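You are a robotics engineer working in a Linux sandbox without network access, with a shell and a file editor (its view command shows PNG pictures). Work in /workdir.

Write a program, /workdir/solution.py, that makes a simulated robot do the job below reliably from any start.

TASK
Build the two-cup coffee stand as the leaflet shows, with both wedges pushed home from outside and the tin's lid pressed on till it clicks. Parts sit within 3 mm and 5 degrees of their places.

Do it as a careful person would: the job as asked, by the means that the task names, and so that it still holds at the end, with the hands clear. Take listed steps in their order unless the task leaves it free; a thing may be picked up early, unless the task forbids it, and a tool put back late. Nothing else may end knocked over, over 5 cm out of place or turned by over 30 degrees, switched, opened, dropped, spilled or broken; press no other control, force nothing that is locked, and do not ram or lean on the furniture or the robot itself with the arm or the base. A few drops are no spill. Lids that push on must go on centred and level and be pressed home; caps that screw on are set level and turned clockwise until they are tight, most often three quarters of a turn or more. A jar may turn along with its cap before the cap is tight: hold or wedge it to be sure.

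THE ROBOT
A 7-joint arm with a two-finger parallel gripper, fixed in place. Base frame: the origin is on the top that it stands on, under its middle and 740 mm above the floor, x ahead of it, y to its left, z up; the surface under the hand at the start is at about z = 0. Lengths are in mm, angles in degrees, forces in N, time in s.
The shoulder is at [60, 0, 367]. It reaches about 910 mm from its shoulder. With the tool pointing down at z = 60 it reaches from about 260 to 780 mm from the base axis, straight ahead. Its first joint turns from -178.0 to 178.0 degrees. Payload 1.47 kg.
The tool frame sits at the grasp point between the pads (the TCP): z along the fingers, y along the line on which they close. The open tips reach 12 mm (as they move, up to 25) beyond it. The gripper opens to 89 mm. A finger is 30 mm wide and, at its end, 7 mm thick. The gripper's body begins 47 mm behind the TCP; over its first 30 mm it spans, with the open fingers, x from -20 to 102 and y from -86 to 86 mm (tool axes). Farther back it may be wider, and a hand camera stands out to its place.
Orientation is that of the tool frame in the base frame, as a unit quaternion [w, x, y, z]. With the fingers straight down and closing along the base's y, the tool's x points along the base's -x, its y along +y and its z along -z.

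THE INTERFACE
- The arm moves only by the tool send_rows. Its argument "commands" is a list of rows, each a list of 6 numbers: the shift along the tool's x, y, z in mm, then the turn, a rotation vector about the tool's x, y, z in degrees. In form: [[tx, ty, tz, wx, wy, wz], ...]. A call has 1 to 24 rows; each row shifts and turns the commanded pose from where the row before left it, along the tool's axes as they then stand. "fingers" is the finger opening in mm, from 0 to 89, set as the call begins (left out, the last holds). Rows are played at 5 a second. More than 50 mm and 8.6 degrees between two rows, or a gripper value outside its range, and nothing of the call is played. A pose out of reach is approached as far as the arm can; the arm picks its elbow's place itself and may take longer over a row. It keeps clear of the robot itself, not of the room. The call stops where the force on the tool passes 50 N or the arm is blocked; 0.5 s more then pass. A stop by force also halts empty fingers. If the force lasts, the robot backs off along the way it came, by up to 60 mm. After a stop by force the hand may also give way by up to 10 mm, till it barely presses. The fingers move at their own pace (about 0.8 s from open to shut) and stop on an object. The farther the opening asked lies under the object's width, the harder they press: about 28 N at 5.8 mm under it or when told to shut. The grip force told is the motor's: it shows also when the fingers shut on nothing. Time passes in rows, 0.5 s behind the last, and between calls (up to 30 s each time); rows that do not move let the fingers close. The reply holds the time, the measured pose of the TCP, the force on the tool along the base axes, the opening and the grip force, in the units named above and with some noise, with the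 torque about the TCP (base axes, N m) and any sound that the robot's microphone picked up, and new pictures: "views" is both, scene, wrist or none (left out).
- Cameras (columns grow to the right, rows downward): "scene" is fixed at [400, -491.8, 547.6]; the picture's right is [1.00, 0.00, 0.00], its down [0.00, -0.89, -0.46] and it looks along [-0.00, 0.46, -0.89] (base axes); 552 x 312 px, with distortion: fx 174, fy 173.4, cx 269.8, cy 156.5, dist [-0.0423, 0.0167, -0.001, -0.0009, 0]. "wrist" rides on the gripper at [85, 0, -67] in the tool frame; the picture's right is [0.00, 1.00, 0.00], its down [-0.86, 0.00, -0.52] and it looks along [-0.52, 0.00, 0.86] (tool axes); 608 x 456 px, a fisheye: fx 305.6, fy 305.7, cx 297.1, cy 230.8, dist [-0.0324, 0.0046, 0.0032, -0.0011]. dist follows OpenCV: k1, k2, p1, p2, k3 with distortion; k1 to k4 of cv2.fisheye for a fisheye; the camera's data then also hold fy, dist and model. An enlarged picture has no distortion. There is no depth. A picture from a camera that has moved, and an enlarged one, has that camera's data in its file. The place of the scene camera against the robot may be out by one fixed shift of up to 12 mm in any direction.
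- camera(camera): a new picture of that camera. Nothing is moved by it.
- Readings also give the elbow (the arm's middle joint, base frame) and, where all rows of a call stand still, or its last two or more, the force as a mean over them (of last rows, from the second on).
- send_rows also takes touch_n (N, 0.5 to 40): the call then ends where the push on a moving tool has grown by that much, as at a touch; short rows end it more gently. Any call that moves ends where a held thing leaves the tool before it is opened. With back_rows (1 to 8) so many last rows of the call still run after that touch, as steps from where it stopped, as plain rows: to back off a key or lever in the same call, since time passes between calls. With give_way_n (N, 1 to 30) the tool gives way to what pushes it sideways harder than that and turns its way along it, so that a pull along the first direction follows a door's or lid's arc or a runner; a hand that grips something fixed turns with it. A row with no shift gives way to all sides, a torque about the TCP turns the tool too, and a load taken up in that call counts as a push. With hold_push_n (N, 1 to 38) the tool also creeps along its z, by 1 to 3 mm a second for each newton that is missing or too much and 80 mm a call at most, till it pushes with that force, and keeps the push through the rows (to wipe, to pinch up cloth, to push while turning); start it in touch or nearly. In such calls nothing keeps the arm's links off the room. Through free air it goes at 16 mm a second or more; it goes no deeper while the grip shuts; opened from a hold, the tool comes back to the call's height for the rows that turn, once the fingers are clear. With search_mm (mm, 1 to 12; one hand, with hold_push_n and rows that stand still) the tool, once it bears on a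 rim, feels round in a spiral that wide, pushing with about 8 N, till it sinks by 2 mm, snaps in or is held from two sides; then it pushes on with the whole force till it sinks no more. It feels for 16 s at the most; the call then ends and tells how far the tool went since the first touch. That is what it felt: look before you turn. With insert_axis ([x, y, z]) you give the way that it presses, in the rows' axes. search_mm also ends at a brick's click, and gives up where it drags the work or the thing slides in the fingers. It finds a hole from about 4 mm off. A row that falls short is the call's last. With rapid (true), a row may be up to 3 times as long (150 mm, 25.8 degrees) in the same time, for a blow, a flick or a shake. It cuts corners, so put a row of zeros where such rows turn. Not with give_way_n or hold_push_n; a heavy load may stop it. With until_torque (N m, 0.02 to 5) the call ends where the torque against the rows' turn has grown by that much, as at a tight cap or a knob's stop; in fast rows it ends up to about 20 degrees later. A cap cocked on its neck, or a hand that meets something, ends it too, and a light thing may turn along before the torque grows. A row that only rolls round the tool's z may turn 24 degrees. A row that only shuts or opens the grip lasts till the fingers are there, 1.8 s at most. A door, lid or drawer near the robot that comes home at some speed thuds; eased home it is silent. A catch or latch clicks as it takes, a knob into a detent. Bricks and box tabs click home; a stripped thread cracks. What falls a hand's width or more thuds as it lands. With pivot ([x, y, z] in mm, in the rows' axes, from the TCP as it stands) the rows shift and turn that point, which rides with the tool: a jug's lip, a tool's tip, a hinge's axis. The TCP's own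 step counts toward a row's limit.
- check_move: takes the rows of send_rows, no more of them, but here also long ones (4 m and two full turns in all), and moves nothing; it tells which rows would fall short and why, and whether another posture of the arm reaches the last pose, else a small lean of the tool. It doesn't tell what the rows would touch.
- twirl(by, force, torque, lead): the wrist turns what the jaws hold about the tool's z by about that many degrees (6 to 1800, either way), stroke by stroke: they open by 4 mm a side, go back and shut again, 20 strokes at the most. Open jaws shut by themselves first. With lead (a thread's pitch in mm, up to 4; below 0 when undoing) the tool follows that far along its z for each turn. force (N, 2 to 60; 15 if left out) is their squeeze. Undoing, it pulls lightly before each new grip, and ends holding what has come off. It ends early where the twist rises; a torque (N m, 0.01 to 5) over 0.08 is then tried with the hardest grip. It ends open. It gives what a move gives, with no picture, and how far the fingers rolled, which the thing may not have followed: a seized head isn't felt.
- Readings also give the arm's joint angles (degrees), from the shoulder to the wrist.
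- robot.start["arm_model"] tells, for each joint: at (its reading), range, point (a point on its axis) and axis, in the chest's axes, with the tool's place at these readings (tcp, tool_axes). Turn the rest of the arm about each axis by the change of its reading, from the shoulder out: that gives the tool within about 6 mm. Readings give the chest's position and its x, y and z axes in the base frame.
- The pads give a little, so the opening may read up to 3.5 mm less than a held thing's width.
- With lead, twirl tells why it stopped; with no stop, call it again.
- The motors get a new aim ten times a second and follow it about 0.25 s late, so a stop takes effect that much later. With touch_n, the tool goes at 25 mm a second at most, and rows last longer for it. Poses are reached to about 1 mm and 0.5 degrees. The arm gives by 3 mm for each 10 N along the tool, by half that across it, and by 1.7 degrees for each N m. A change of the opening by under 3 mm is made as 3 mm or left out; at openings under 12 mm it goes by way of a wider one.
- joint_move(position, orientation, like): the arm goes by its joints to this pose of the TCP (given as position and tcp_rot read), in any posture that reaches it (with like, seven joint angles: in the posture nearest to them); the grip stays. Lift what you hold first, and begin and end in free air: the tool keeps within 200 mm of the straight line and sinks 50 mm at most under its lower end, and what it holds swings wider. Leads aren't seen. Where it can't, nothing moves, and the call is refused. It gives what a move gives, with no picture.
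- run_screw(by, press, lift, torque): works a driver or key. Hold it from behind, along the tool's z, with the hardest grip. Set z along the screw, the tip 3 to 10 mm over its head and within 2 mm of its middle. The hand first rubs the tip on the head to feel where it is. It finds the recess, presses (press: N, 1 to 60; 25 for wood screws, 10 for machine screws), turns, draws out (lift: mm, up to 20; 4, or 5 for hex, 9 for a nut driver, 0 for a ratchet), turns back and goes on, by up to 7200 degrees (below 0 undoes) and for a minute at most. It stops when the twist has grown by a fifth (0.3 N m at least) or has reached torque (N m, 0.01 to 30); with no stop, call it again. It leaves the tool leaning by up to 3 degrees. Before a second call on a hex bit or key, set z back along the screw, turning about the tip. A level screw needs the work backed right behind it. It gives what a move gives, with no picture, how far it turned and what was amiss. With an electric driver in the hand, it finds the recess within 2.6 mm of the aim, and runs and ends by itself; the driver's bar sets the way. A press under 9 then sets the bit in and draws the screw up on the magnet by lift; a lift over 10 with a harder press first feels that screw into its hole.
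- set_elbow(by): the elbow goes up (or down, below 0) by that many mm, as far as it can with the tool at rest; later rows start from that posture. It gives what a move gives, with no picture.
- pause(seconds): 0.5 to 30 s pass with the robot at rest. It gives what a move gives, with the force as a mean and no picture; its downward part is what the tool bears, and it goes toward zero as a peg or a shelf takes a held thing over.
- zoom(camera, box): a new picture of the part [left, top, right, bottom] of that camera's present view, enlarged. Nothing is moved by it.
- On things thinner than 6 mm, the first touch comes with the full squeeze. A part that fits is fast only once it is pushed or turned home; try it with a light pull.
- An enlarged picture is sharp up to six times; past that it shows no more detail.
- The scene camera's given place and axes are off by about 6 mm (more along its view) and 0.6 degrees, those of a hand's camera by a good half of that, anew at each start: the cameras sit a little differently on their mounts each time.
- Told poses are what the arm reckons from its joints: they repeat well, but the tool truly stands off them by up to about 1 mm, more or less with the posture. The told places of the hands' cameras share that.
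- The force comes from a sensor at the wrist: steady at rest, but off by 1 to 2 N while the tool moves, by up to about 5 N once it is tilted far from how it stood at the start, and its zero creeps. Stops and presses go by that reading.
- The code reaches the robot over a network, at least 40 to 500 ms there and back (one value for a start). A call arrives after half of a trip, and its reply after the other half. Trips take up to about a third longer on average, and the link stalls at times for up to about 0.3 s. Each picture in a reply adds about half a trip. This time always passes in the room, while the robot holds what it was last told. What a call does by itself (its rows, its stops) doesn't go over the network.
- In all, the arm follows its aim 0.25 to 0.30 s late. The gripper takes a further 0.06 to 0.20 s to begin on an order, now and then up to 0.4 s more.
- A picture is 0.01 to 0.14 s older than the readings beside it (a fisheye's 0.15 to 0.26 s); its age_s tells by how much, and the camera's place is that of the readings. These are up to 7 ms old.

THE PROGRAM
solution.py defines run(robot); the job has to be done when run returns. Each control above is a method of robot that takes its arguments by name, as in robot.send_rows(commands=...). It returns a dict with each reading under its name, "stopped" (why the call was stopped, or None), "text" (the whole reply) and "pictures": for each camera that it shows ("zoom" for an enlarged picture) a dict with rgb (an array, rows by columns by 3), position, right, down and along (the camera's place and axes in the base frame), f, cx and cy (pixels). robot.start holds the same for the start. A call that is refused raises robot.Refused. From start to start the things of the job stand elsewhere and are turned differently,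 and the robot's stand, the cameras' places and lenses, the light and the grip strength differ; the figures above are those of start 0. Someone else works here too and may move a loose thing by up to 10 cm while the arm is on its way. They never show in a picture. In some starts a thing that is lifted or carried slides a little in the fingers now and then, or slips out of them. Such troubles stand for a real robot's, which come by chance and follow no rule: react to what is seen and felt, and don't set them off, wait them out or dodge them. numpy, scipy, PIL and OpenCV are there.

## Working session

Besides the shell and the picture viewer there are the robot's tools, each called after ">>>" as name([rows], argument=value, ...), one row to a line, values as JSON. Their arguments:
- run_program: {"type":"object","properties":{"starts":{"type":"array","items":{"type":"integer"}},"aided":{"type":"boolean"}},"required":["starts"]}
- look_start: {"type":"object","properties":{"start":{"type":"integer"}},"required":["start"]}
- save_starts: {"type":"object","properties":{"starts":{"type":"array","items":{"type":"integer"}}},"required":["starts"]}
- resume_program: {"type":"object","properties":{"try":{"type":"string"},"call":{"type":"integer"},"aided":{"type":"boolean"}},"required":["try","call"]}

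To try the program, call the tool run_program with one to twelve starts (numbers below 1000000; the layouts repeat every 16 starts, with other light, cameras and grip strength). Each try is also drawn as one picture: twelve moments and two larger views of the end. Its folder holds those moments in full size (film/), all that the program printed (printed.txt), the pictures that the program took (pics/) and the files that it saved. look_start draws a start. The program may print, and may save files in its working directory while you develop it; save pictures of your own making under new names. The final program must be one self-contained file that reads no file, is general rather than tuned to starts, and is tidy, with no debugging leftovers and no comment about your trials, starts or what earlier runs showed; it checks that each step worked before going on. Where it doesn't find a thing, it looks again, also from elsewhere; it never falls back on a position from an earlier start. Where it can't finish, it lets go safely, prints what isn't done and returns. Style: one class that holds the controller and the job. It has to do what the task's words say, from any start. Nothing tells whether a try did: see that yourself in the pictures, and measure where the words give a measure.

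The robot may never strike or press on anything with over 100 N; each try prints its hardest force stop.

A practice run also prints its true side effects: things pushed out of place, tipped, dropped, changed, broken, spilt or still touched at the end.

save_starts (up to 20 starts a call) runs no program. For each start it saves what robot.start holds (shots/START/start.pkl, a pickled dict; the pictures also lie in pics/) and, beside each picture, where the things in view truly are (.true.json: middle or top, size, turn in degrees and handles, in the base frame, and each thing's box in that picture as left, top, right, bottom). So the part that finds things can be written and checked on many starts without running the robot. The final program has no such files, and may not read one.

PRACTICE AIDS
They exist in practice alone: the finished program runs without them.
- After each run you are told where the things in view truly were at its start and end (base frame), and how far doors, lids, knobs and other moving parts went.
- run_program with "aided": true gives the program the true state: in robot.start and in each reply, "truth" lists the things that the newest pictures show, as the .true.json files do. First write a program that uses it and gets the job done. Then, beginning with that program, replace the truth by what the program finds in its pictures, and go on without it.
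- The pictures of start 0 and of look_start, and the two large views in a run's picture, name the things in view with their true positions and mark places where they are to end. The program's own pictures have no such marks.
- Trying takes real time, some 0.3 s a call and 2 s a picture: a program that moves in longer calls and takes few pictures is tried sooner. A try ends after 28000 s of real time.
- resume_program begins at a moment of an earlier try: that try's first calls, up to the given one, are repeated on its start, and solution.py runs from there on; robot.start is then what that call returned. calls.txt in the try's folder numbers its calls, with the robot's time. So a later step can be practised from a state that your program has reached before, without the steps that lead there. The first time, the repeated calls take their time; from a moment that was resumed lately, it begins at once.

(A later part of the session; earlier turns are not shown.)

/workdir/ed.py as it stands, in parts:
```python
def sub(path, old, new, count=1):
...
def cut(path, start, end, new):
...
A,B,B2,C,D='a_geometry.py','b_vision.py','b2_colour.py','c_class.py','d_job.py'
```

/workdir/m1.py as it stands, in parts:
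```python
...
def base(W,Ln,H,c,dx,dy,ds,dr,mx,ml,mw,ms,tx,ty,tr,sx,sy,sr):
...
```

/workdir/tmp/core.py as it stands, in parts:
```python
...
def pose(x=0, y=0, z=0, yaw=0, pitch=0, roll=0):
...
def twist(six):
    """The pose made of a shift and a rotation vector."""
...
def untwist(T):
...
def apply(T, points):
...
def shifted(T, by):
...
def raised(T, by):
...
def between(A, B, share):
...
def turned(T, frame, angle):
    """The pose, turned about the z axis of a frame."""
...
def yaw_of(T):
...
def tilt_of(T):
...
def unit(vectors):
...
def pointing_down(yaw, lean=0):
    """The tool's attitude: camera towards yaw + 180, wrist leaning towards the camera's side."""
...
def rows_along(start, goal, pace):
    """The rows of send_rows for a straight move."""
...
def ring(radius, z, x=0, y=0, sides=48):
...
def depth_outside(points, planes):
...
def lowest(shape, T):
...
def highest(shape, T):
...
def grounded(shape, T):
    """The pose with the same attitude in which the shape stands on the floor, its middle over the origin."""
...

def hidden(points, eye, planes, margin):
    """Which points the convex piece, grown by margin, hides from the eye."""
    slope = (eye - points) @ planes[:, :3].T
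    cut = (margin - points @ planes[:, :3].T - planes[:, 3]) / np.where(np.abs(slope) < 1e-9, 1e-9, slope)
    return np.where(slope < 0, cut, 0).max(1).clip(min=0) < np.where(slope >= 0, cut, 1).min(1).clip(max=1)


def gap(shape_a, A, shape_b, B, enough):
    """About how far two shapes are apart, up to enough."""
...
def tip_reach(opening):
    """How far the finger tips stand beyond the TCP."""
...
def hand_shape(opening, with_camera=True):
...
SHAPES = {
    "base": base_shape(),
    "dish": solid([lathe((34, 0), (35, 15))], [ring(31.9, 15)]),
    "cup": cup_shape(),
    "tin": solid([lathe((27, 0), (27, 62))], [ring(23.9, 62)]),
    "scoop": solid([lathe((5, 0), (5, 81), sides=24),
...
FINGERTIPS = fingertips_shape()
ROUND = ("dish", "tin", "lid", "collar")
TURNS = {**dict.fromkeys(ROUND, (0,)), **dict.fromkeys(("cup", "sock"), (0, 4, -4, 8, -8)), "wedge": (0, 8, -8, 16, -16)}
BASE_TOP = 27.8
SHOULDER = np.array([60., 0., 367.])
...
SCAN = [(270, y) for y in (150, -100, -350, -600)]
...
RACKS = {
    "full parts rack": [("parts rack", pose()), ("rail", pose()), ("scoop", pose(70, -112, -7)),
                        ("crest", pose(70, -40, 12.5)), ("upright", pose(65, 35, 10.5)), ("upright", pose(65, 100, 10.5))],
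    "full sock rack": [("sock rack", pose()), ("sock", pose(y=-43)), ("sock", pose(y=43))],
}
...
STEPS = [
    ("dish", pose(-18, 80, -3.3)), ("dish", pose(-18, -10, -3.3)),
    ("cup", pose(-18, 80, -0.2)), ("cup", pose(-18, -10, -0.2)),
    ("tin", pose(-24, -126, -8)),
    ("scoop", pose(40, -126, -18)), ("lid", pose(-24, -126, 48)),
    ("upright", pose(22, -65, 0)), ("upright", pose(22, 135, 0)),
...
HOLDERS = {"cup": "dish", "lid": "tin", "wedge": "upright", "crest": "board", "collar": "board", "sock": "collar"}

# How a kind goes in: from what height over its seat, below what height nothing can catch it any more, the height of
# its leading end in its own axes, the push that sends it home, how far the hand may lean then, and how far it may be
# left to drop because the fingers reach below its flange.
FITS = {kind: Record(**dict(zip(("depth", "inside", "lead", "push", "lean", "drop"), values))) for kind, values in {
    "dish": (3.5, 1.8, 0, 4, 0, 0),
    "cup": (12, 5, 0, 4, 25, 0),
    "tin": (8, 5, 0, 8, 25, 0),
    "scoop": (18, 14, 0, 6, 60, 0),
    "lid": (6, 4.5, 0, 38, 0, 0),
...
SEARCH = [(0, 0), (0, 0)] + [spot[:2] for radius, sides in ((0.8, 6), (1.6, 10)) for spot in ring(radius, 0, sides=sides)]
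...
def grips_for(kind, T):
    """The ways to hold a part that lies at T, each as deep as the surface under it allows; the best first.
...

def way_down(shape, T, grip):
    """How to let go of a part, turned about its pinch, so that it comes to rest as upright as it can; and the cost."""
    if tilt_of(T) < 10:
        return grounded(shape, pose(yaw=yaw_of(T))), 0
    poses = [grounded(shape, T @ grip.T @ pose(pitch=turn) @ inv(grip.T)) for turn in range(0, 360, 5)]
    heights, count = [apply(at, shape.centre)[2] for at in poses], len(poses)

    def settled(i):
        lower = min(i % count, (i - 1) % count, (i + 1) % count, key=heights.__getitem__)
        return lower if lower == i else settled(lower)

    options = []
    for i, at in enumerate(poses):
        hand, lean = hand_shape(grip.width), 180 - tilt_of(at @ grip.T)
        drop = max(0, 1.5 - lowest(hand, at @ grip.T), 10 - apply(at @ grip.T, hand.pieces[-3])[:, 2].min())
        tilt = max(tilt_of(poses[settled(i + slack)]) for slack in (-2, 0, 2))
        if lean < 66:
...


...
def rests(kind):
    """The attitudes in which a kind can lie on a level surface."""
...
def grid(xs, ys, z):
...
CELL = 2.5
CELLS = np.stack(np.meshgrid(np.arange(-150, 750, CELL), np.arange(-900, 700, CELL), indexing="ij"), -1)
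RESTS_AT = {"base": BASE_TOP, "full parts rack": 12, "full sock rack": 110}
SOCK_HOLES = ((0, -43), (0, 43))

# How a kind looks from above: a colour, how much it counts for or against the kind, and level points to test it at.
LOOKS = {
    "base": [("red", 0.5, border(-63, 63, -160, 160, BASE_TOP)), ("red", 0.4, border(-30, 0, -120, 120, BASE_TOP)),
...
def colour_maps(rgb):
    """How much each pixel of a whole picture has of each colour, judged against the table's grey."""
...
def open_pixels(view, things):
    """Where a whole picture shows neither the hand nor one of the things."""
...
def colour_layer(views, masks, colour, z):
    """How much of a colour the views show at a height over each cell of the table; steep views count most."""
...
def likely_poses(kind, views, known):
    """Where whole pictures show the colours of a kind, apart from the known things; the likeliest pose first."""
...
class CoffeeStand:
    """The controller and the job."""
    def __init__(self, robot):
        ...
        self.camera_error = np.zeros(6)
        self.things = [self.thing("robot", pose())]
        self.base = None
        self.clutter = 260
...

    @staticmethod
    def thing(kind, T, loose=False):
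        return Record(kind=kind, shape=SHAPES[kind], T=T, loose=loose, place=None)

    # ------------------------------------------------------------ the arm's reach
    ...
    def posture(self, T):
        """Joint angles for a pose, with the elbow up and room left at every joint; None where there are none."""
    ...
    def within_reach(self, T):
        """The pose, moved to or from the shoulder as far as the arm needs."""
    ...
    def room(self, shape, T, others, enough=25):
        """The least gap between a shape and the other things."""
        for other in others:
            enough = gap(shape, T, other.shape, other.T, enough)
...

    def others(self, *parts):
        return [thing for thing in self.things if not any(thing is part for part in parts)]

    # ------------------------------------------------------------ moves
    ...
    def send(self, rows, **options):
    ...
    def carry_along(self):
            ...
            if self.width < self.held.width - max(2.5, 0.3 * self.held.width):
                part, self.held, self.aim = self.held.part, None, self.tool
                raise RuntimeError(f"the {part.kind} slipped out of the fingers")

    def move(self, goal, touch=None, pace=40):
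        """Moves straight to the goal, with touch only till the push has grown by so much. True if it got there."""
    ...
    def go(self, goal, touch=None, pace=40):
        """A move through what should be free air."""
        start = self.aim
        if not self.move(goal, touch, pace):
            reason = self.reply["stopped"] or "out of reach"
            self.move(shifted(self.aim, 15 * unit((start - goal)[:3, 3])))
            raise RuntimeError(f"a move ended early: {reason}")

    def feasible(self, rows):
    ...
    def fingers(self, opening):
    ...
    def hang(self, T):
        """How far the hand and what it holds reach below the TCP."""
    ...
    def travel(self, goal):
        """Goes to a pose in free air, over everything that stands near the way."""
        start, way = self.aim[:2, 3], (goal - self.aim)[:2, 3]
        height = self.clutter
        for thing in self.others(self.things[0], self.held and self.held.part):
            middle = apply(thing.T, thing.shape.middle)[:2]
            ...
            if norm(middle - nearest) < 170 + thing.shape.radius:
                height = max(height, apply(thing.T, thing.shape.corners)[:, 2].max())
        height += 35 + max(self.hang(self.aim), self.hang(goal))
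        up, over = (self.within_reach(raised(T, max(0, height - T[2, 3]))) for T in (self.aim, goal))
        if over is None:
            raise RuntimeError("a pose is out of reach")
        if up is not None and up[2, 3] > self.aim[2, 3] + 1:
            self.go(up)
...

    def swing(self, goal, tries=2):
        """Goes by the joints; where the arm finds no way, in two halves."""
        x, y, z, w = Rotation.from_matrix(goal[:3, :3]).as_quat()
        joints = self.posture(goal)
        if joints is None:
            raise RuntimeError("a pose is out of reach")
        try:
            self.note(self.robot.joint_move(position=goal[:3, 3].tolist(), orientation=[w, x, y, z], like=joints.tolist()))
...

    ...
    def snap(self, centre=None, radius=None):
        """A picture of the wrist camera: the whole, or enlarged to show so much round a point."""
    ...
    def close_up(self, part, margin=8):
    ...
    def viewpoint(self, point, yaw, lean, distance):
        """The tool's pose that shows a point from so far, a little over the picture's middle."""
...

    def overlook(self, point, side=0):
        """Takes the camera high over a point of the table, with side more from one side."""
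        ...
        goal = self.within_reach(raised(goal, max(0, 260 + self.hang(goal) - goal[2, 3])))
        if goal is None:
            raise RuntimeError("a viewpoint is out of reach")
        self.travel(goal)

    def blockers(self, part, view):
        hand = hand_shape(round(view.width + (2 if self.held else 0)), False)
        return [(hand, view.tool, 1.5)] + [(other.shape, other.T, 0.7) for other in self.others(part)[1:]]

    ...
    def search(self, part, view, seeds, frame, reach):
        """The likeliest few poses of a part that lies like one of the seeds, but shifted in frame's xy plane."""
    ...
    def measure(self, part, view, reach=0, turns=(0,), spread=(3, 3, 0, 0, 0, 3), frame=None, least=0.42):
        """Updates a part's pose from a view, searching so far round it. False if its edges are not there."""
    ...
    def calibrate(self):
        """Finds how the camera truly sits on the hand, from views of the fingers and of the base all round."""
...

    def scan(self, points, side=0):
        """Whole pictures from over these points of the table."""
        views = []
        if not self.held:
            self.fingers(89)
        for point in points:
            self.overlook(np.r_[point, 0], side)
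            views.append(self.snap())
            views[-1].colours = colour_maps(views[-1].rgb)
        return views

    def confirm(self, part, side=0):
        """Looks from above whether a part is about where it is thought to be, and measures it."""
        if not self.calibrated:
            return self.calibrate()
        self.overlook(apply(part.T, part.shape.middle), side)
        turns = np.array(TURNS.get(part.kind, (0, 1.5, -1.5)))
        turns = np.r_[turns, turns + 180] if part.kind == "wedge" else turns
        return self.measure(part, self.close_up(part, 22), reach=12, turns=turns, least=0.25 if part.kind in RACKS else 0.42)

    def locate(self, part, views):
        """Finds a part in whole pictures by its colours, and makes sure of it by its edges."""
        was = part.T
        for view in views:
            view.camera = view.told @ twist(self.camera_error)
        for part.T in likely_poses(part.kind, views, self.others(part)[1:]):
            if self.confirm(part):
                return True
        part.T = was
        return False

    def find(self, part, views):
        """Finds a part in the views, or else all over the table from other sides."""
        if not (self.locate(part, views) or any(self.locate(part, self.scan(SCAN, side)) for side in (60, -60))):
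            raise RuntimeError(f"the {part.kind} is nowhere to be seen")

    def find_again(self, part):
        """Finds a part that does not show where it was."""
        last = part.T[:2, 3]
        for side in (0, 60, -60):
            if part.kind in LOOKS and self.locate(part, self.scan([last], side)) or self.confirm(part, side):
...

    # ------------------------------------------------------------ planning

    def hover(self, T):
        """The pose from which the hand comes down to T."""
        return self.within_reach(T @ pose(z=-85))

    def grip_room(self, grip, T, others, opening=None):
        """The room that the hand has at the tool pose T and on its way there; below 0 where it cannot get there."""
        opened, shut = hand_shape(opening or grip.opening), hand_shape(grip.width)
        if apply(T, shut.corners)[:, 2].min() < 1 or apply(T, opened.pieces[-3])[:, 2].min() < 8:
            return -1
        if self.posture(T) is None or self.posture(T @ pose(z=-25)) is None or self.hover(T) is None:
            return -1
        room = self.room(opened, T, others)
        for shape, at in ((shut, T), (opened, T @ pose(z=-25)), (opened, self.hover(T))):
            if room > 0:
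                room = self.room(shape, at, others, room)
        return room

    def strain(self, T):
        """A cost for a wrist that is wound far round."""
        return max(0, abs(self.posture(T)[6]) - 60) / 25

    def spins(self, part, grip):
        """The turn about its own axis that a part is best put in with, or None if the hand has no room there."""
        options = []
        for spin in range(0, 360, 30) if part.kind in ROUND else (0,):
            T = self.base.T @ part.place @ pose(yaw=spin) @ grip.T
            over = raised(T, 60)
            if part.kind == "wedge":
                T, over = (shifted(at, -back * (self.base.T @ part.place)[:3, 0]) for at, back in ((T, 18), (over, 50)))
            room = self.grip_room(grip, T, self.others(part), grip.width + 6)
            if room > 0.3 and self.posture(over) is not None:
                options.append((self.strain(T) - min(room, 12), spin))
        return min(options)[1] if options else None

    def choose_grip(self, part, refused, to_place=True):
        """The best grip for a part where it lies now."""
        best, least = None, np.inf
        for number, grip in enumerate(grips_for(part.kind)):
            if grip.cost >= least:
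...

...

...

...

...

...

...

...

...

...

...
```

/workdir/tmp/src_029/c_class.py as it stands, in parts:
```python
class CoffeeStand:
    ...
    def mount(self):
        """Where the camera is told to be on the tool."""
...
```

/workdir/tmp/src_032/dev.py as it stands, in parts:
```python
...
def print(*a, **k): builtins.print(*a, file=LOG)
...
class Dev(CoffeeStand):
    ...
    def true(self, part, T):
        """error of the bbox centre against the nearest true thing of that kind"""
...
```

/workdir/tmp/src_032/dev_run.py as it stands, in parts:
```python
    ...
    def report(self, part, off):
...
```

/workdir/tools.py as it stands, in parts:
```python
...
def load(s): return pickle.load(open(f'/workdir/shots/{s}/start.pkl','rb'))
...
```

View /workdir/tmp/a.png

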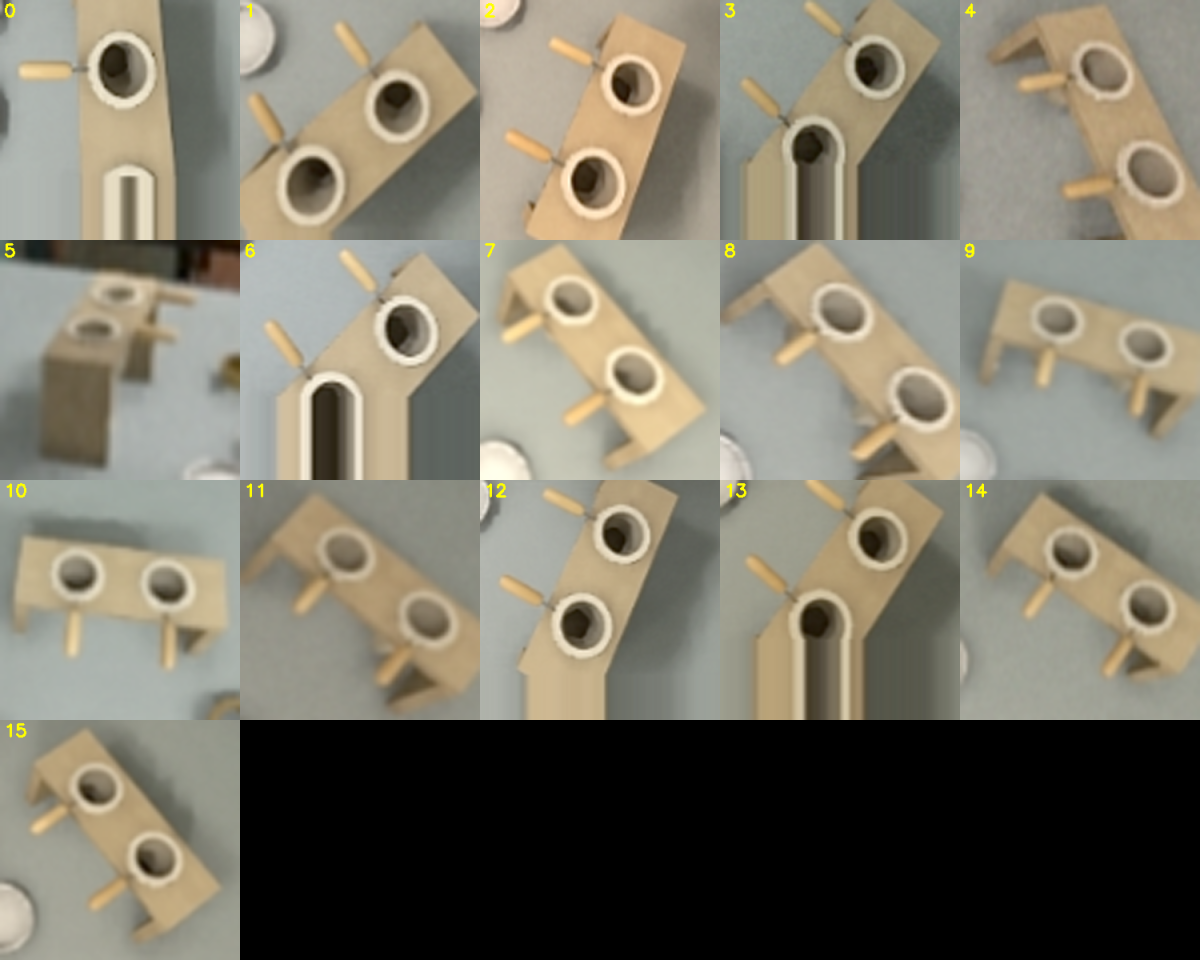

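```bash
cd /workdir && python - <<'E'
from ed import *
sub(B2,'''SOCK_HOLES = ((0, -43), (0, 43))
''','''SOCK_HOLES = ((0, -43), (0, 43))
COLOURS = {"dish": "white", "cup": "blue", "tin": "red", "scoop": "yellow", "lid": "yellow", "upright": "red",
           "rail": "green", "board": "red", "wedge": "yellow", "crest": "yellow", "collar": "yellow", "sock": "white"}
''')
open('src/'+B2,'a').write('''

def patches(kind, views, known):
    """Where whole pictures show a patch of a kind's colour that is no known thing, on the table or on a flat thing."""
    shape, found = SHAPES[kind], []
    height = min(apply(rest, shape.middle)[2] for rest in rests(kind))
    for support in [None] + [thing for thing in known if thing.kind in ("base", "board", "parts rack", "sock rack")]:
        level = highest(support.shape, support.T) if support else 0
        masks = [open_pixels(view, [thing for thing in known if highest(thing.shape, thing.T) > level + 1]) for view in views]
        layer = np.uint8(colour_layer(views, masks, COLOURS[kind], level + height) > 0.4)
        layer = cv2.morphologyEx(cv2.morphologyEx(layer, cv2.MORPH_OPEN, np.ones((2, 2))), cv2.MORPH_CLOSE, np.ones((5, 5)))
        count, labels = cv2.connectedComponents(layer)
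        for label in range(1, count):
            cells = CELLS[labels == label]
            middle, radius = cv2.minEnclosingCircle(cells.astype(np.float32))
            point = np.r_[middle, level]
            borne = not support or depth_outside(apply(inv(support.T), [point - [0, 0, 2]]), support.shape.planes[0]) < 0
            if borne and len(cells) * CELL ** 2 > 4 * shape.radius and 0.3 < radius / shape.radius < 1.6:
                found.append((point, height))
    return found
''')

sub(C,'''        self.things = [self.thing("robot", pose())]
''','''        self.surroundings = [self.thing("robot", pose())]
        self.things = []
''')
sub(C,'''    def thing(kind, T, loose=False):
        return Record(kind=kind, shape=SHAPES[kind], T=T, loose=loose, place=None)
''','''    def thing(kind, T):
        """A thing at the pose T. Its place is told from the base; its seat is where it was put in, so many times."""
        return Record(kind=kind, shape=SHAPES[kind], T=T, place=None, seat=None, tries=0)
''')
sub(C,'''        """The least gap between a shape and the other things."""
        for other in others:''','''        """The least gap between a shape and the other things."""
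        for other in self.surroundings + others:''')
sub(C,'''    def others(self, *parts):
        return [thing for thing in self.things if not any(thing is part for part in parts)]
''','''    def others(self, part):
        return [thing for thing in self.things if thing is not part]
''')
sub(C,'''                part, self.held, self.aim = self.held.part, None, self.tool
                raise''','''                part = self.held.part
                part.T, self.held, self.aim = self.held.origin, None, self.tool
                raise''')
sub(C,'''        """A move through what should be free air."""
        start = self.aim
''','''        """A move through what should be free air."""
        start = self.aim
        if goal is None:
            raise RuntimeError("a pose is out of reach")
''')
sub(C,'''        start, way = self.aim[:2, 3], (goal - self.aim)[:2, 3]
        height = self.clutter
        for thing in self.others(self.things[0], self.held and self.held.part):''','''        if goal is None:
            raise RuntimeError("a pose is out of reach")
        start, way, height = self.aim[:2, 3], (goal - self.aim)[:2, 3], self.clutter
        for thing in self.others(self.held and self.held.part):''')
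sub(C,'''height = max(height, apply(thing.T, thing.shape.corners)[:, 2].max())''','''height = max(height, highest(thing.shape, thing.T))''')
sub(C,'''        if over is None:
            raise RuntimeError("a pose is out of reach")
        if up is''','''        if up is''')
sub(C,'''        x, y, z, w = Rotation.from_matrix(goal[:3, :3]).as_quat()
        joints = self.posture(goal)
        if joints is None:
            raise RuntimeError("a pose is out of reach")
''','''        joints = None if goal is None else self.posture(goal)
        if joints is None:
            raise RuntimeError("a pose is out of reach")
        x, y, z, w = Rotation.from_matrix(goal[:3, :3]).as_quat()
''')
cut(C,'    def overlook(self','    def blockers(','''    def lookout(self, point, side=0):
        """The tool's pose that has the camera high over a point, with side more to one side; None if out of reach."""
        offset = point - SHOULDER
        bearing, reach = np.degrees(np.arctan2(offset[1], offset[0])), norm(offset[:2])
        lean = np.interp(reach, [150, 450, 800], [10, -15, -40]) if not side else np.interp(reach, [500, 800], [0, -20])
        goal = self.viewpoint(point, bearing + 180 + side, lean, 330)
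        for height in (260, 300, 340):
            T = self.within_reach(raised(goal, max(0, height + self.hang(goal) - goal[2, 3])))
            if T is not None and self.room(hand_shape(89), T, [], 15) >= 15:
                return T
        return None

    def views_of(self, point, radius):
        """Enlarged pictures of what lies round a point, from two sides that show it."""
        def screened(goal):
            eye = apply(goal, self.mount[:3, 3])
            return any(hidden(apply(inv(thing.T), [point + 20 * unit(eye - point)]), apply(inv(thing.T), eye), planes, 0)[0]
                       for thing in self.surroundings + self.things for planes in thing.shape.planes)

        views, goals = [], [self.lookout(point, side) for side in (40, -40, 100, -100, 0, 150, -150)]
        for goal in sorted((goal for goal in goals if goal is not None), key=screened)[:2]:
            self.travel(goal)
            views.append(self.snap(point, radius))
        return views

''')
sub(C,'''for other in self.others(part)[1:]]''','''for other in self.others(part)]''')
cut(C,'    def scan(self',None,'''    def scan(self, points, side=0):
        """Whole pictures from over these points of the table."""
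        views = []
        self.fingers(89)
        for point in points:
            goal = self.lookout(np.r_[point, 0], side)
            if goal is not None:
                self.travel(goal)
                views.append(self.snap())
                views[-1].colours = colour_maps(views[-1].rgb)
        return views

    def confirm(self, part):
        """Looks from above whether a part is about where it is thought to be, and measures it."""
        if not self.calibrated:
            return self.calibrate()
        goal = self.lookout(apply(part.T, part.shape.middle))
        if goal is None:
            return False
        self.travel(goal)
        turns = np.array(TURNS.get(part.kind, (0, 1.5, -1.5)))
        turns = np.r_[turns, turns + 180] if part.kind == "wedge" else turns
        return self.measure(part, self.close_up(part, 22), reach=12, turns=turns, least=0.25 if part.kind in RACKS else 0.42)

    def discover(self, kind, views):
        """Finds a standing thing by its colours, in the views or else in new ones, and makes sure of it by its edges."""
        part = self.thing(kind, pose())
        self.base = self.base or part
        for side in (None, 0, 60, -60):
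            views = views if side is None else self.scan(SCAN, side)
            for view in views:
                view.camera = view.told @ twist(self.camera_error)
            for part.T in likely_poses(kind, views, self.things):
                if self.confirm(part):
                    return part
        raise RuntimeError(f"the {kind} is nowhere to be seen")

    def survey(self):
        """Finds the base, the two racks with what they hold, and the loose parts."""
        views = self.scan(SCAN)
        self.things.append(self.discover("base", views))
        for name, held in RACKS.items():
            rack = self.discover(name, views)
            self.things += [self.thing(kind, rack.T @ place) for kind, place in held]
        self.surroundings.append(self.thing("leaflet and wall", self.things[1].T))
        self.clutter = 120
        for kind in LOOSE:
            self.things.append(self.discover(kind, views))
        self.map_table()

    def map_table(self):
        """Notes where there is known to be table: among all the things, and among the small loose ones."""
        self.table, self.field = (
            np.insert(ConvexHull(np.vstack([ring(40, 0, *thing.T[:2, 3], 8)[:, :2] for thing in things])).equations, 2, 0, 1)
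            for things in (self.things, [thing for thing in self.things if thing.kind in LOOSE[1:]]))

    def make_out(self, part, point, ways, reach):
        """Measures a part that lies near a point in one of these ways, each a list of poses. False if it is not there."""
        views, frame = self.views_of(point, part.shape.radius + reach + 5), pose(*point)
        best, found = 0.5, None
        for seeds in ways if len(views) == 2 else ():
            for first, second in (views, views[::-1]):
                for start in self.search(part, first, seeds, frame, reach)[:4]:
                    T, score = self.fit(part, start, [first], frame, (3, 3, 0.7, 1, 1, 3))
                    if score > max(0.35, 2 * best - 1):
                        T, other = self.fit(part, T, [second], frame, (1, 1, 0.7, 1, 1, 1))
                        if (score + other) / 2 > best and other > 0.35:
                            best, found = (score + other) / 2, T
        self.last_fit = Record(T=found, share=best, views=views)
        part.T = part.T if found is None else found
        return found is not None

    def find_again(self, part, near):
        """Finds a part that has fallen or been moved near a point: where it stood, in its seat, or lying anyhow."""
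        for T in [part.T] + ([] if part.place is None else [self.base.T @ part.place]):
            middle = apply(T, part.shape.middle)
            if norm((middle - near)[:2]) < 60 + part.shape.radius / 2 and self.make_out(part, middle, [[T]], 8):
                return
        yaws = np.linspace(0, 360, int(2 * part.shape.radius), endpoint=False)
        for points, side in ([near[:2]], 0), ([near[:2]], 70), ([near[:2]], -70), (SCAN, 0), (SCAN, 60), (SCAN, -60):
            found = patches(part.kind, self.scan(points, side), self.others(part))
            for point, height in sorted(found, key=lambda patch: norm((patch[0] - near)[:2]))[:4]:
                ways = [[pose(*point, yaw) @ rest for yaw in (yaws[:1] if part.kind in ROUND and abs(rest[2, 2]) > 0.99 else yaws)]
                        for rest in rests(part.kind)]
                if self.make_out(part, point + [0, 0, height], ways, 22):
                    return
        raise RuntimeError(f"the {part.kind} is nowhere to be seen")
''')
sub(A,'''ROUND = ("dish", "tin", "lid", "collar")
''','''ROUND = ("dish", "tin", "lid", "collar")
LOOSE = ("board", "lid", "tin", "cup", "cup", "dish", "dish", "collar", "collar", "wedge", "wedge")
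''')
open('src/'+D,'w').write('''
    # ------------------------------------------------------------ planning

    def hover(self, T):
        """The pose from which the hand comes down to T."""
        return self.within_reach(T @ pose(z=-85))

    def grip_room(self, grip, T, others, opening=None):
        """The room that the hand has at the tool pose T and on its way there; below 0 where it cannot get there."""
        opened, shut = hand_shape(opening or grip.opening), hand_shape(grip.width)
        if lowest(shut, T) < 1 or apply(T, opened.pieces[-3])[:, 2].min() < 8:
            return -1
        room = self.room(opened, T, others)
        if room < 0 or self.posture(T) is None or self.posture(T @ pose(z=-25)) is None:
            return -1
        hover = self.hover(T)
        if hover is None:
            return -1
        for shape, at in ((shut, T), (shut, raised(T, 20)), (opened, T @ pose(z=-25)), (opened, hover),
                          (opened, raised(hover, 70)), (opened, raised(hover, 140))):
            if room > 0:
                room = self.room(shape, at, others, room)
        return room

    def strain(self, T):
        """A cost for a wrist that is wound far round."""
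        joints = self.posture(T)
        return np.inf if joints is None else max(0, abs(joints[6]) - 60) / 25

    def spin_for(self, part, grip):
        """The turn about its own axis that a part is best put in with, or None if the hand has no room there."""
        options, seat, fit = [], self.base.T @ part.place, FITS[part.kind]
        for spin in range(0, 360, 30) if part.kind in ROUND else (0,):
            T = raised(seat, fit.drop) @ pose(yaw=spin) @ grip.T
            over = raised(T, fit.depth + 45)
            if part.kind == "wedge":
                T, over = shifted(T, -14 * seat[:3, 0]), shifted(over, -46 * seat[:3, 0])
            room = self.grip_room(grip, T, self.others(part), grip.width + 6)
            if room > 0.3 and self.posture(over) is not None:
                options.append((self.strain(T) - min(room, 12), spin))
        return min(options)[1] if options else None

    def choose_grip(self, part, refused):
        """The best grip for a part where it lies now; its spin is None if the part has to be set down again."""
        best, least = None, np.inf
        for grip in grips_for(part.kind, part.T):
            if grip.cost >= least:
                break
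            if grip.number in refused or not fits_round(part.kind, grip):
                continue
            room = self.grip_room(grip, part.T @ grip.T, self.others(part))
            if room < 1:
                continue
            cost, grip.spin = grip.cost + 2 * max(0, 10 - room) + self.strain(part.T @ grip.T), None
            if cost < least and grip.final and part.place is not None:
                grip.spin = self.spin_for(part, grip)
                cost += 30 * (grip.spin is None)
            if cost < least and grip.spin is None:
                cost += way_down(part.shape, part.T, grip)[1]
            if cost < least:
                best, least = grip, cost
        if best is None:
            raise RuntimeError(f"the hand has no room to take the {part.kind}")
        return best

    def final_grips(self, part, T):
        """The grips that take a part which lies like T straight to its place."""
        return [grip for grip in grips_for(part.kind, T)
                if grip.final and (not grip.lean or tilt_of(T) > 45) and fits_round(part.kind, grip)
                and (part.place is None or part.kind in ROUND or self.spin_for(part, grip) is not None)]

    def with_stand(self, part):
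        """The other things, and those that the finished stand will add."""
        return self.others(part) + [self.thing(kind, self.base.T @ place) for kind, place in STEPS]

    @staticmethod
    def spots(area, near, inner=230):
        """Points of an area of the table that are within easy reach, the nearest to a point first."""
        spots = grid(range(-300, 700, 20), range(-800, 800, 20), 0)
        reach = norm((spots - SHOULDER)[:, :2], axis=1)
        spots = spots[(depth_outside(spots, area) < 0) & (reach > inner) & (reach < 620), :2]
        return spots[np.argsort(norm(spots - near[:2], axis=1))]

    def free_spot(self, part, grip, origin):
        """A pose on the table, near the origin, where a part can be put with this grip and taken again with a better."""
        others, crowd, dragged = self.others(part), self.with_stand(part), part.kind == "board"
        attitude = way_down(part.shape, origin, grip)[0]
        finals = self.final_grips(part, grounded(part.shape, attitude))
        spots = self.spots(self.table, origin[:3, 3]) if dragged else self.spots(self.field, origin[:3, 3], 400)
        turns = (0, 10, -10, 20, -20) if dragged else sorted(range(-150, 181, 30), key=abs)
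        for wanted in (8, 3) if dragged else (45, 25, 12):
            for spot in spots:
                for turn in turns:
                    T = pose(*spot, 0, turn) @ attitude
                    if self.room(part.shape, T, crowd, wanted) < wanted:
                        if part.shape.radius > 60:
                            continue
                        break
                    if dragged and min(self.room(part.shape, between(origin, T, share), others) for share in (.3, .6)) < 2:
                        continue
                    if self.grip_room(grip, T @ grip.T, others) > min(wanted, 10) - 2 and (not finals or any(
                            self.grip_room(final, T @ final.T, crowd) > min(wanted, 20) - 2 for final in finals)):
                        return T
        raise RuntimeError(f"there is no free spot for the {part.kind}")

    # ------------------------------------------------------------ taking

    def pick(self, part):
        """Takes a part and lifts it clear."""
        refused, just_found = set(), False
        for _ in range(8):
            grip, planned = self.choose_grip(part, refused), part.T
            self.fingers(grip.opening)
            self.travel(self.hover(part.T @ grip.T))
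            if not (self.measure(part, self.close_up(part, 14), reach=8, turns=TURNS.get(part.kind, (0,))) or just_found):
                self.find_again(part, apply(part.T, part.shape.middle))
                just_found = apart(part.shape, part.T, planned) < 4
                continue
            if apart(part.shape, part.T, planned) > 6:
                continue
            hover, T = self.aim, part.T @ grip.T
            if not self.feasible(rows_along(hover, T @ pose(z=-25), 20) + rows_along(T @ pose(z=-25), T, 13)):
                refused.add(grip.number)
                continue
            there = self.move(T @ pose(z=-25), touch=4) and self.move(T, touch=4)
            if there and self.grasp(part, grip, just_found):
                self.lift(part)
                return
            self.fingers(grip.opening)
            self.move(T @ pose(z=min(-25, (inv(T) @ self.aim)[2, 3])))
            self.move(hover)
            self.look_round(part)
            just_found = apart(part.shape, part.T, planned) < 4
            if just_found and not there:
                refused.add(grip.number)
        raise RuntimeError(f"the {part.kind} could not be taken")

    def look_round(self, part):
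        """Measures a part and its loose neighbours anew."""
        near = apply(part.T, part.shape.middle)
        self.find_again(part, near)
        for other in self.others(part):
            middle = apply(other.T, other.shape.middle)
            if other.kind in LOOSE and other.seat is None and norm(middle - near) < 160 and not self.confirm(other):
                self.find_again(other, middle)

    def grasp(self, part, grip, just_found):
        """Shuts the fingers on the part if it is still between them."""
        planned = part.T
        seen = self.measure(part, self.close_up(part), spread=(1, 1, 0, 0, 0, 1), least=0.33)
        if not (seen or just_found) or apart(part.shape, part.T, planned) > 2.5:
            return False
        self.fingers(0)
        if not grip.width - 5.5 < self.width < grip.width + 2.5:
            return False
        in_hand = inv(self.tool) @ part.T
        in_hand[1, 3] -= (in_hand @ grip.T)[1, 3]
        self.held, part.seat = Record(part=part, T=in_hand, width=self.width, grip=grip, origin=part.T), None
        return True

    def lift(self, part):
        """Draws the held part out of where it stands, and backs away along the fingers."""
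        if part.kind == "board" and self.held.grip.spin is None:
            self.go(raised(self.aim, 8), pace=4)
            return
        self.go(raised(self.aim, FITS[part.kind].depth + 10), touch=20, pace=8)
        self.go(self.within_reach(self.aim @ pose(z=-60)), pace=25)

    def measure_held(self):
        """Measures how the part sits in the fingers, where it may have slid or swung; gives how well it showed."""
        part, grip = self.held.part, self.held.grip
        view = self.close_up(part, 20)
        expected, pads = view.tool @ self.held.T, view.tool @ pose(z=tip_reach(grip.width) - 8, roll=90)
        part.T, best = self.fit(part, expected, [view], pads, (0.5, 0.5, 0.3, 0.2, 0.3, 0.3))
        first = best
        if best < 0.85:
            seeds = [turned(expected, pads, turn) for turn in (1.5, -1.5, *range(-21, 22, 3)) if turn]
            seeds += [expected @ pose(yaw=turn) for turn in range(-16, 17, 4) if turn and part.kind == "cup"]
            for start in self.search(part, view, [expected], pads, 25) + self.search(part, view, seeds, pads, 16):
                T, score = self.fit(part, start, [view], pads, (1, 1, 0.3, 0.2, 0.3, 0.7))
                change = T @ inv(expected)
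                slide = apply(change, pads[:3, 3]) - pads[:3, 3]
                score -= 0.04 + 0.008 * (norm([*slide[:2], max(0, slide[2])]) + norm(untwist(change)[3:]))
                if score > max(best, 0.35):
                    part.T, best = T, score
        self.last_fit = Record(T=part.T, share=best, first=first, view=view, expected=expected, pads=pads)
        self.held.T = inv(view.tool) @ part.T
        return best

    def over_bare_table(self, goal):
        """The tool's pose, moved sideways till the camera has nothing but the table behind the held part."""
        part, others = self.held.part, self.others(self.held.part)
        eye, middle = apply(goal, self.mount[:3, 3]), apply(goal @ self.held.T, part.shape.middle)
        behind = eye + (middle - eye) * eye[2] / max(eye[2] - middle[2], 1)
        for wanted in (60, 40, 25):
            for spot in self.spots(self.table, behind):
                T = shifted(goal, np.r_[spot, 0] - behind * [1, 1, 0])
                if (self.room(SHAPES["dish"], pose(*spot), others, wanted) >= wanted and self.posture(T) is not None
                        and self.room(hand_shape(40), T, others) > 20 < self.room(part.shape, T @ self.held.T, others)):
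                    return T
        return goal

    def release(self):
        """Lets go, and takes the hand back along the fingers."""
        grip, self.held = self.held.grip, None
        self.fingers(grip.width + 7)
        self.go(self.aim @ pose(z=-25), pace=12)
        self.fingers(grip.opening)
        self.go(self.within_reach(self.aim @ pose(z=-55)))

    def fetch(self, part):
        """Sets the held part down at a free spot, more upright if it had fallen over."""
        origin = self.held.origin
        spot = self.free_spot(part, self.held.grip, origin)
        if part.kind == "board":
            self.go(raised(spot, 8) @ inv(self.held.T), touch=10)
        else:
            self.travel(self.hover(spot @ inv(self.held.T)))
            self.measure_held()
            self.go(spot @ inv(self.held.T) @ pose(z=-25), touch=4)
        self.set_down(spot)
        if tilt_of(origin) > 10:
            self.find_again(part, apply(part.T, part.shape.middle), stood=False)

    def set_down(self, T):
        """Lowers the held part till it stands at about this pose, and lets go."""
        part, goal = self.held.part, T @ inv(self.held.T)
        if self.move(raised(goal, 5), touch=4):
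            self.move(raised(goal, -3), touch=3, pace=1.5)
        part.T = shifted(T, (part.T - T)[:3, 3] * [1, 1, 0])
        self.release()

    # ------------------------------------------------------------ putting in

    def holder(self, kind, place):
        """The thing on the stand that takes a kind at a place."""
        parts = [thing for thing in self.things if thing.kind == HOLDERS.get(kind) and thing.place is not None]
        return min(parts, key=lambda part: norm((part.place - place)[:3, 3]), default=self.base)

    def seat_of(self, part):
        """Where a part has to go, measured on what it goes into."""
        nominal, holder = self.base.T @ part.place, self.holder(part.kind, part.place)
        if part.kind in ("rail", "board"):
            return nominal
        view = self.snap(nominal[:3, 3], 85 if holder is self.base else 60)
        self.measure(holder, view, spread=(1, 1, 0, 0, 0, 0.1), frame=nominal, least=0.33)
        if holder is self.base:
            return self.base.T @ part.place
        seat = holder.T @ inv(holder.place) @ part.place
        if holder.kind in ROUND:
            return shifted(nominal, (seat - nominal)[:3, 3] * ([0.5, 0.5, 1] if part.kind in WITH_PLAY else 1))
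        return seat

    def bring(self, over, low):
        """Measures the held part in the fingers and carries it by the pose over to the pose low."""
        self.travel(over @ inv(self.held.T))
        if self.held.part.kind == "upright" or self.measure_held() < 0.6:
            self.travel(self.over_bare_table(self.aim))
            self.measure_held()
            self.travel(over @ inv(self.held.T))
        self.go(low @ inv(self.held.T), touch=4)

    def put(self, part):
        """Carries the held part to its seat, feels it in and presses it home."""
        fit, spin = FITS[part.kind], pose(yaw=self.held.grip.spin)
        seat = self.base.T @ part.place @ spin
        self.bring(raised(seat, fit.depth + 45), raised(seat, fit.depth + 14))
        seat = self.seat_of(part) @ spin
        self.sounds = []
        self.feel_in(part, seat)
        if part.kind in WITH_PLAY:
            self.move(shifted(self.aim, [*(seat - part.T)[:2, 3], 1.5]))
        self.press(part, seat)
        part.T, part.seat, part.tries = seat, seat, part.tries + 1
        self.release()

    def feel_in(self, part, seat):
        """Lowers the held part; where it catches on a rim, lifts it a little and tries beside that."""
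        fit = FITS[part.kind]
        goal, level, steps = seat @ inv(self.held.T), fit.depth, (9, 6, 4, 2)
        for beside in SEARCH:
            for height in steps:
                self.go(raised(goal, level + height), touch=6)
                miss = apply(seat, [*beside, fit.lead]) - apply(part.T, [0, 0, fit.lead])
                goal = shifted(goal, 0.6 * miss * [1, 1, 0])
            self.move(raised(goal, -2), touch=4, pace=2 if level < 20 else 3.5)
            level, steps = (part.T - seat)[2, 3], (2.5, 1.5)
            if level < fit.inside:
                return
        raise RuntimeError(f"the {part.kind} does not go in")

    def press(self, part, seat):
        """Presses the held part home; the arm gives way, so it is sent some way deeper than the seat."""
        fit = FITS[part.kind]
        self.move(raised(self.aim, (seat - part.T)[2, 3] - 0.5 * fit.push - 3), touch=fit.push, pace=1 + fit.push / 30)
        if (part.T - seat)[2, 3] > 3.5 + fit.drop or part.kind == "lid" and "snap" not in self.sounds:
            raise RuntimeError(f"the {part.kind} does not go home")

    def put_wedge(self, part):
        """Slides the held wedge into its hole from outside, as far as it goes freely."""
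        seat = self.base.T @ part.place
        self.bring(seat @ pose(-46, 0, 50), seat @ pose(-46, 0, 12))
        seat = self.seat_of(part)
        for beside in (0, 1.5, -1.5, 3, -3):
            self.go(seat @ pose(-43, beside, 1.2) @ inv(self.held.T), touch=4)
            self.move(seat @ pose(-14, beside, 1.2) @ inv(self.held.T), touch=3, pace=2.5)
            if (inv(seat) @ part.T)[0, 3] > -27:
                part.seat = seat
                self.release()
                return
        raise RuntimeError("the wedge does not go in")

    def squeeze_home(self, part, seat):
        """Squeezes a wedge home against its tenon, since a plain push would slide the whole stand.

        The hand leans, so that the outer finger pushes low on the head while the inner one clears the wedge's tip.
        """
        def astride(opening, lean, slack=0):
            sine, cosine = np.sin(np.radians(lean)), np.cos(np.radians(lean))
            height = max(4, 14 - opening * sine)
            outer_tip = pose(18 + slack - (opening - (23.5 - height) * sine) / cosine, 0, height, pitch=-lean)
            return seat @ outer_tip @ pose(opening / 2) @ attitude @ pose(z=-tip_reach(opening))

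        def squeeze(lean, home):
            widths, under = [np.inf] * 3, 7
            while self.width > home + 0.8 and widths[-3] - self.width > 0.7:
                widths.append(self.width)
                goal = astride(max(self.width - 3.5, home), lean)
                self.send(rows_along(self.aim, goal, 40) + [[0.0] * 6], fingers=self.width - under)
                self.aim, under = goal, min(12, under + 2 * (widths[-1] - self.width < 1.5))

        attitude = min(pointing_down(90), pointing_down(-90), key=lambda T: self.strain(raised(seat @ T, 30)))
        self.fingers(80)
        self.travel(raised(astride(80, 11, 4), 55))
        self.go(astride(80, 11, 4), touch=4)
        self.go(astride(80, 11, 1))
        for _ in range(3):
            squeeze(11, 36.5)
            self.fingers(self.width + 6)
            self.go(astride(self.width, 0, 2))
            squeeze(0, 34)
            self.fingers(0)
            home = self.width < 34.8
            self.fingers(self.width + 12)
            if home:
                break
            self.go(astride(self.width, 11, 2))
        part.T, part.seat, part.tries = seat, seat, part.tries + 1
        self.go(raised(self.aim, 65))

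    def seated(self, part):
        """Looks whether a part sits in its seat; more loosely for those that their slots leave no choice."""
        turns = (0,) if part.kind in ROUND else (0, 4, -4)
        if not self.measure(part, self.close_up(part, 12), 8, turns, (2, 2, 1, 2, 2, 2)):
            raise RuntimeError(f"the {part.kind} is not seen in its place")
        turn = untwist(inv(part.seat) @ part.T)[3:] if part.kind not in ROUND else tilt_of(part.T)
        slack = 2 if part.kind in ("upright", "rail", "board", "lid") or part.tries > 2 else 1
        self.report(part)
        return apart(part.shape, part.T, part.seat) < 2.5 * slack and norm(turn) < 3.5 * slack

    # ------------------------------------------------------------ the job

    def persist(self, part, attempt):
        """Repeats an attempt on a part till it gives True, and gets over the troubles on the way."""
        troubles, recovered = [], True
        for _ in range(16):
            try:
                if not recovered:
                    self.recover(part, troubles[-1])
                recovered = True
                if attempt(part):
                    return
            except RuntimeError as trouble:
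                troubles, recovered = troubles + [trouble], False
                if len(troubles) > 5:
                    raise
        raise RuntimeError(f"the {part.kind} does not stay in its place")

    def recover(self, part, trouble):
        """Backs away after a trouble, and looks for the part if it is no longer in the hand."""
        print(f"Trying again, since {trouble}.")
        self.aim = lost_at = self.tool
        clear = self.within_reach(raised(self.aim, 50))
        if clear is not None:
            self.move(clear, touch=15)
        if not self.held:
            self.find_again(part, apply(lost_at, [0, 0, 30]))

    def advance(self, part):
        """Takes a part a step nearer to its place; True once it is seen to sit there."""
        if not self.held:
            if part.seat is not None and self.seated(part):
                return True
            seat = self.base.T @ part.place if part.seat is None else part.seat
            off = apply(inv(seat), part.T[:3, 3])
            if part.kind == "wedge" and -34 < off[0] < 5 and norm(off[1:]) < 6:
                self.squeeze_home(part, seat)
                return False
            self.pick(part)
        if self.held.grip.spin is None:
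            self.fetch(part)
        elif part.kind == "wedge":
            self.put_wedge(part)
        else:
            self.put(part)
        return False

    def clear_away(self, part):
        """Takes a part away if the growing stand would leave the hand no room to take it; True once it has room."""
        if not self.held:
            if any(self.grip_room(grip, part.T @ grip.T, self.with_stand(part)) > 8 for grip in self.final_grips(part, part.T)):
                return True
            self.pick(part)
        self.fetch(part)
        return tilt_of(part.T) < 10

    def verify(self, part):
        """Looks whether a part is still in its place, and puts it back if not."""
        was = part.T
        if not self.confirm(part):
            self.find_again(part, apply(was, part.shape.middle))
        if apart(part.shape, part.T, was) > 6:
            self.persist(part, self.advance)
        else:
            part.T = was

    def install(self, kind, place):
        """Takes the nearest part of a kind to a place, once that which is to hold it is seen to be there."""
        holder = self.holder(kind, place)
        if holder.kind in ROUND:
            self.verify(holder)
        parts = [thing for thing in self.things if thing.kind == kind and thing.place is None]
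        part = min(parts, key=lambda thing: norm((thing.T - self.base.T @ place)[:2, 3]))
        part.place = place
        self.persist(part, self.advance)

    def clear_wedges(self):
        for wedge in [thing for thing in self.things if thing.kind == "wedge"]:
            self.persist(wedge, self.clear_away)

    def review(self):
        """Looks once more at the parts that only stand in the stand."""
        for part in [thing for thing in self.things if thing.kind in ("cup", "scoop", "lid", "crest", "sock")]:
            self.verify(part)

    def withdraw(self):
        """Puts a part that is still held back where it was taken, and lifts the hand clear."""
        self.aim = self.tool
        if self.held:
            origin = self.held.origin
            self.travel(raised(origin, FITS[self.held.part.kind].depth + 20) @ inv(self.held.T))
            self.set_down(origin)
        self.go(self.within_reach(raised(self.aim, max(0, 300 + self.hang(self.aim) - self.aim[2, 3]))), touch=15)

    def build(self):
        to_do = list(STEPS)
        try:
            self.survey()
            while to_do:
                if len(to_do) == len(STEPS) - 2:
                    self.clear_wedges()
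                self.install(*to_do[0])
                to_do.pop(0)
            self.review()
        except (RuntimeError, self.robot.Refused) as trouble:
            print(f"Not done, since {trouble}. Still to put in: {', '.join(kind for kind, _ in to_do) or 'that part'}.")
            try:
                self.withdraw()
            except (RuntimeError, self.robot.Refused) as trouble:
                print(f"The hand stays where it is, since {trouble}.")
''')
sub(C,'''    def find_again(self, part, near):
        """Finds a part that has fallen or been moved near a point: where it stood, in its seat, or lying anyhow."""
        for T in [part.T] + ([] if part.place is None else [self.base.T @ part.place]):''','''    def find_again(self, part, near, stood=True):
        """Finds a part that has fallen or been moved near a point: where it stood, in its seat, or lying anyhow."""
        for T in [part.T] * stood + ([] if part.place is None else [self.base.T @ part.place]):''')
sub(A,'''def hidden(points''','''def apart(shape, A, B):
    """How far the shape's middle goes from one pose to the other."""
    return norm(apply(A, shape.middle) - apply(B, shape.middle))


def hidden(points''')
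sub(A,'''def way_down(shape''','''def fits_round(kind, grip):
    """Whether the hand meets the part with its pads only. The board is held inside its holes."""
    return kind == "board" or gap(hand_shape(grip.width + 3), grip.T, SHAPES[kind], pose(), 1) > 0.3


def way_down(shape''')
sub(A,'''
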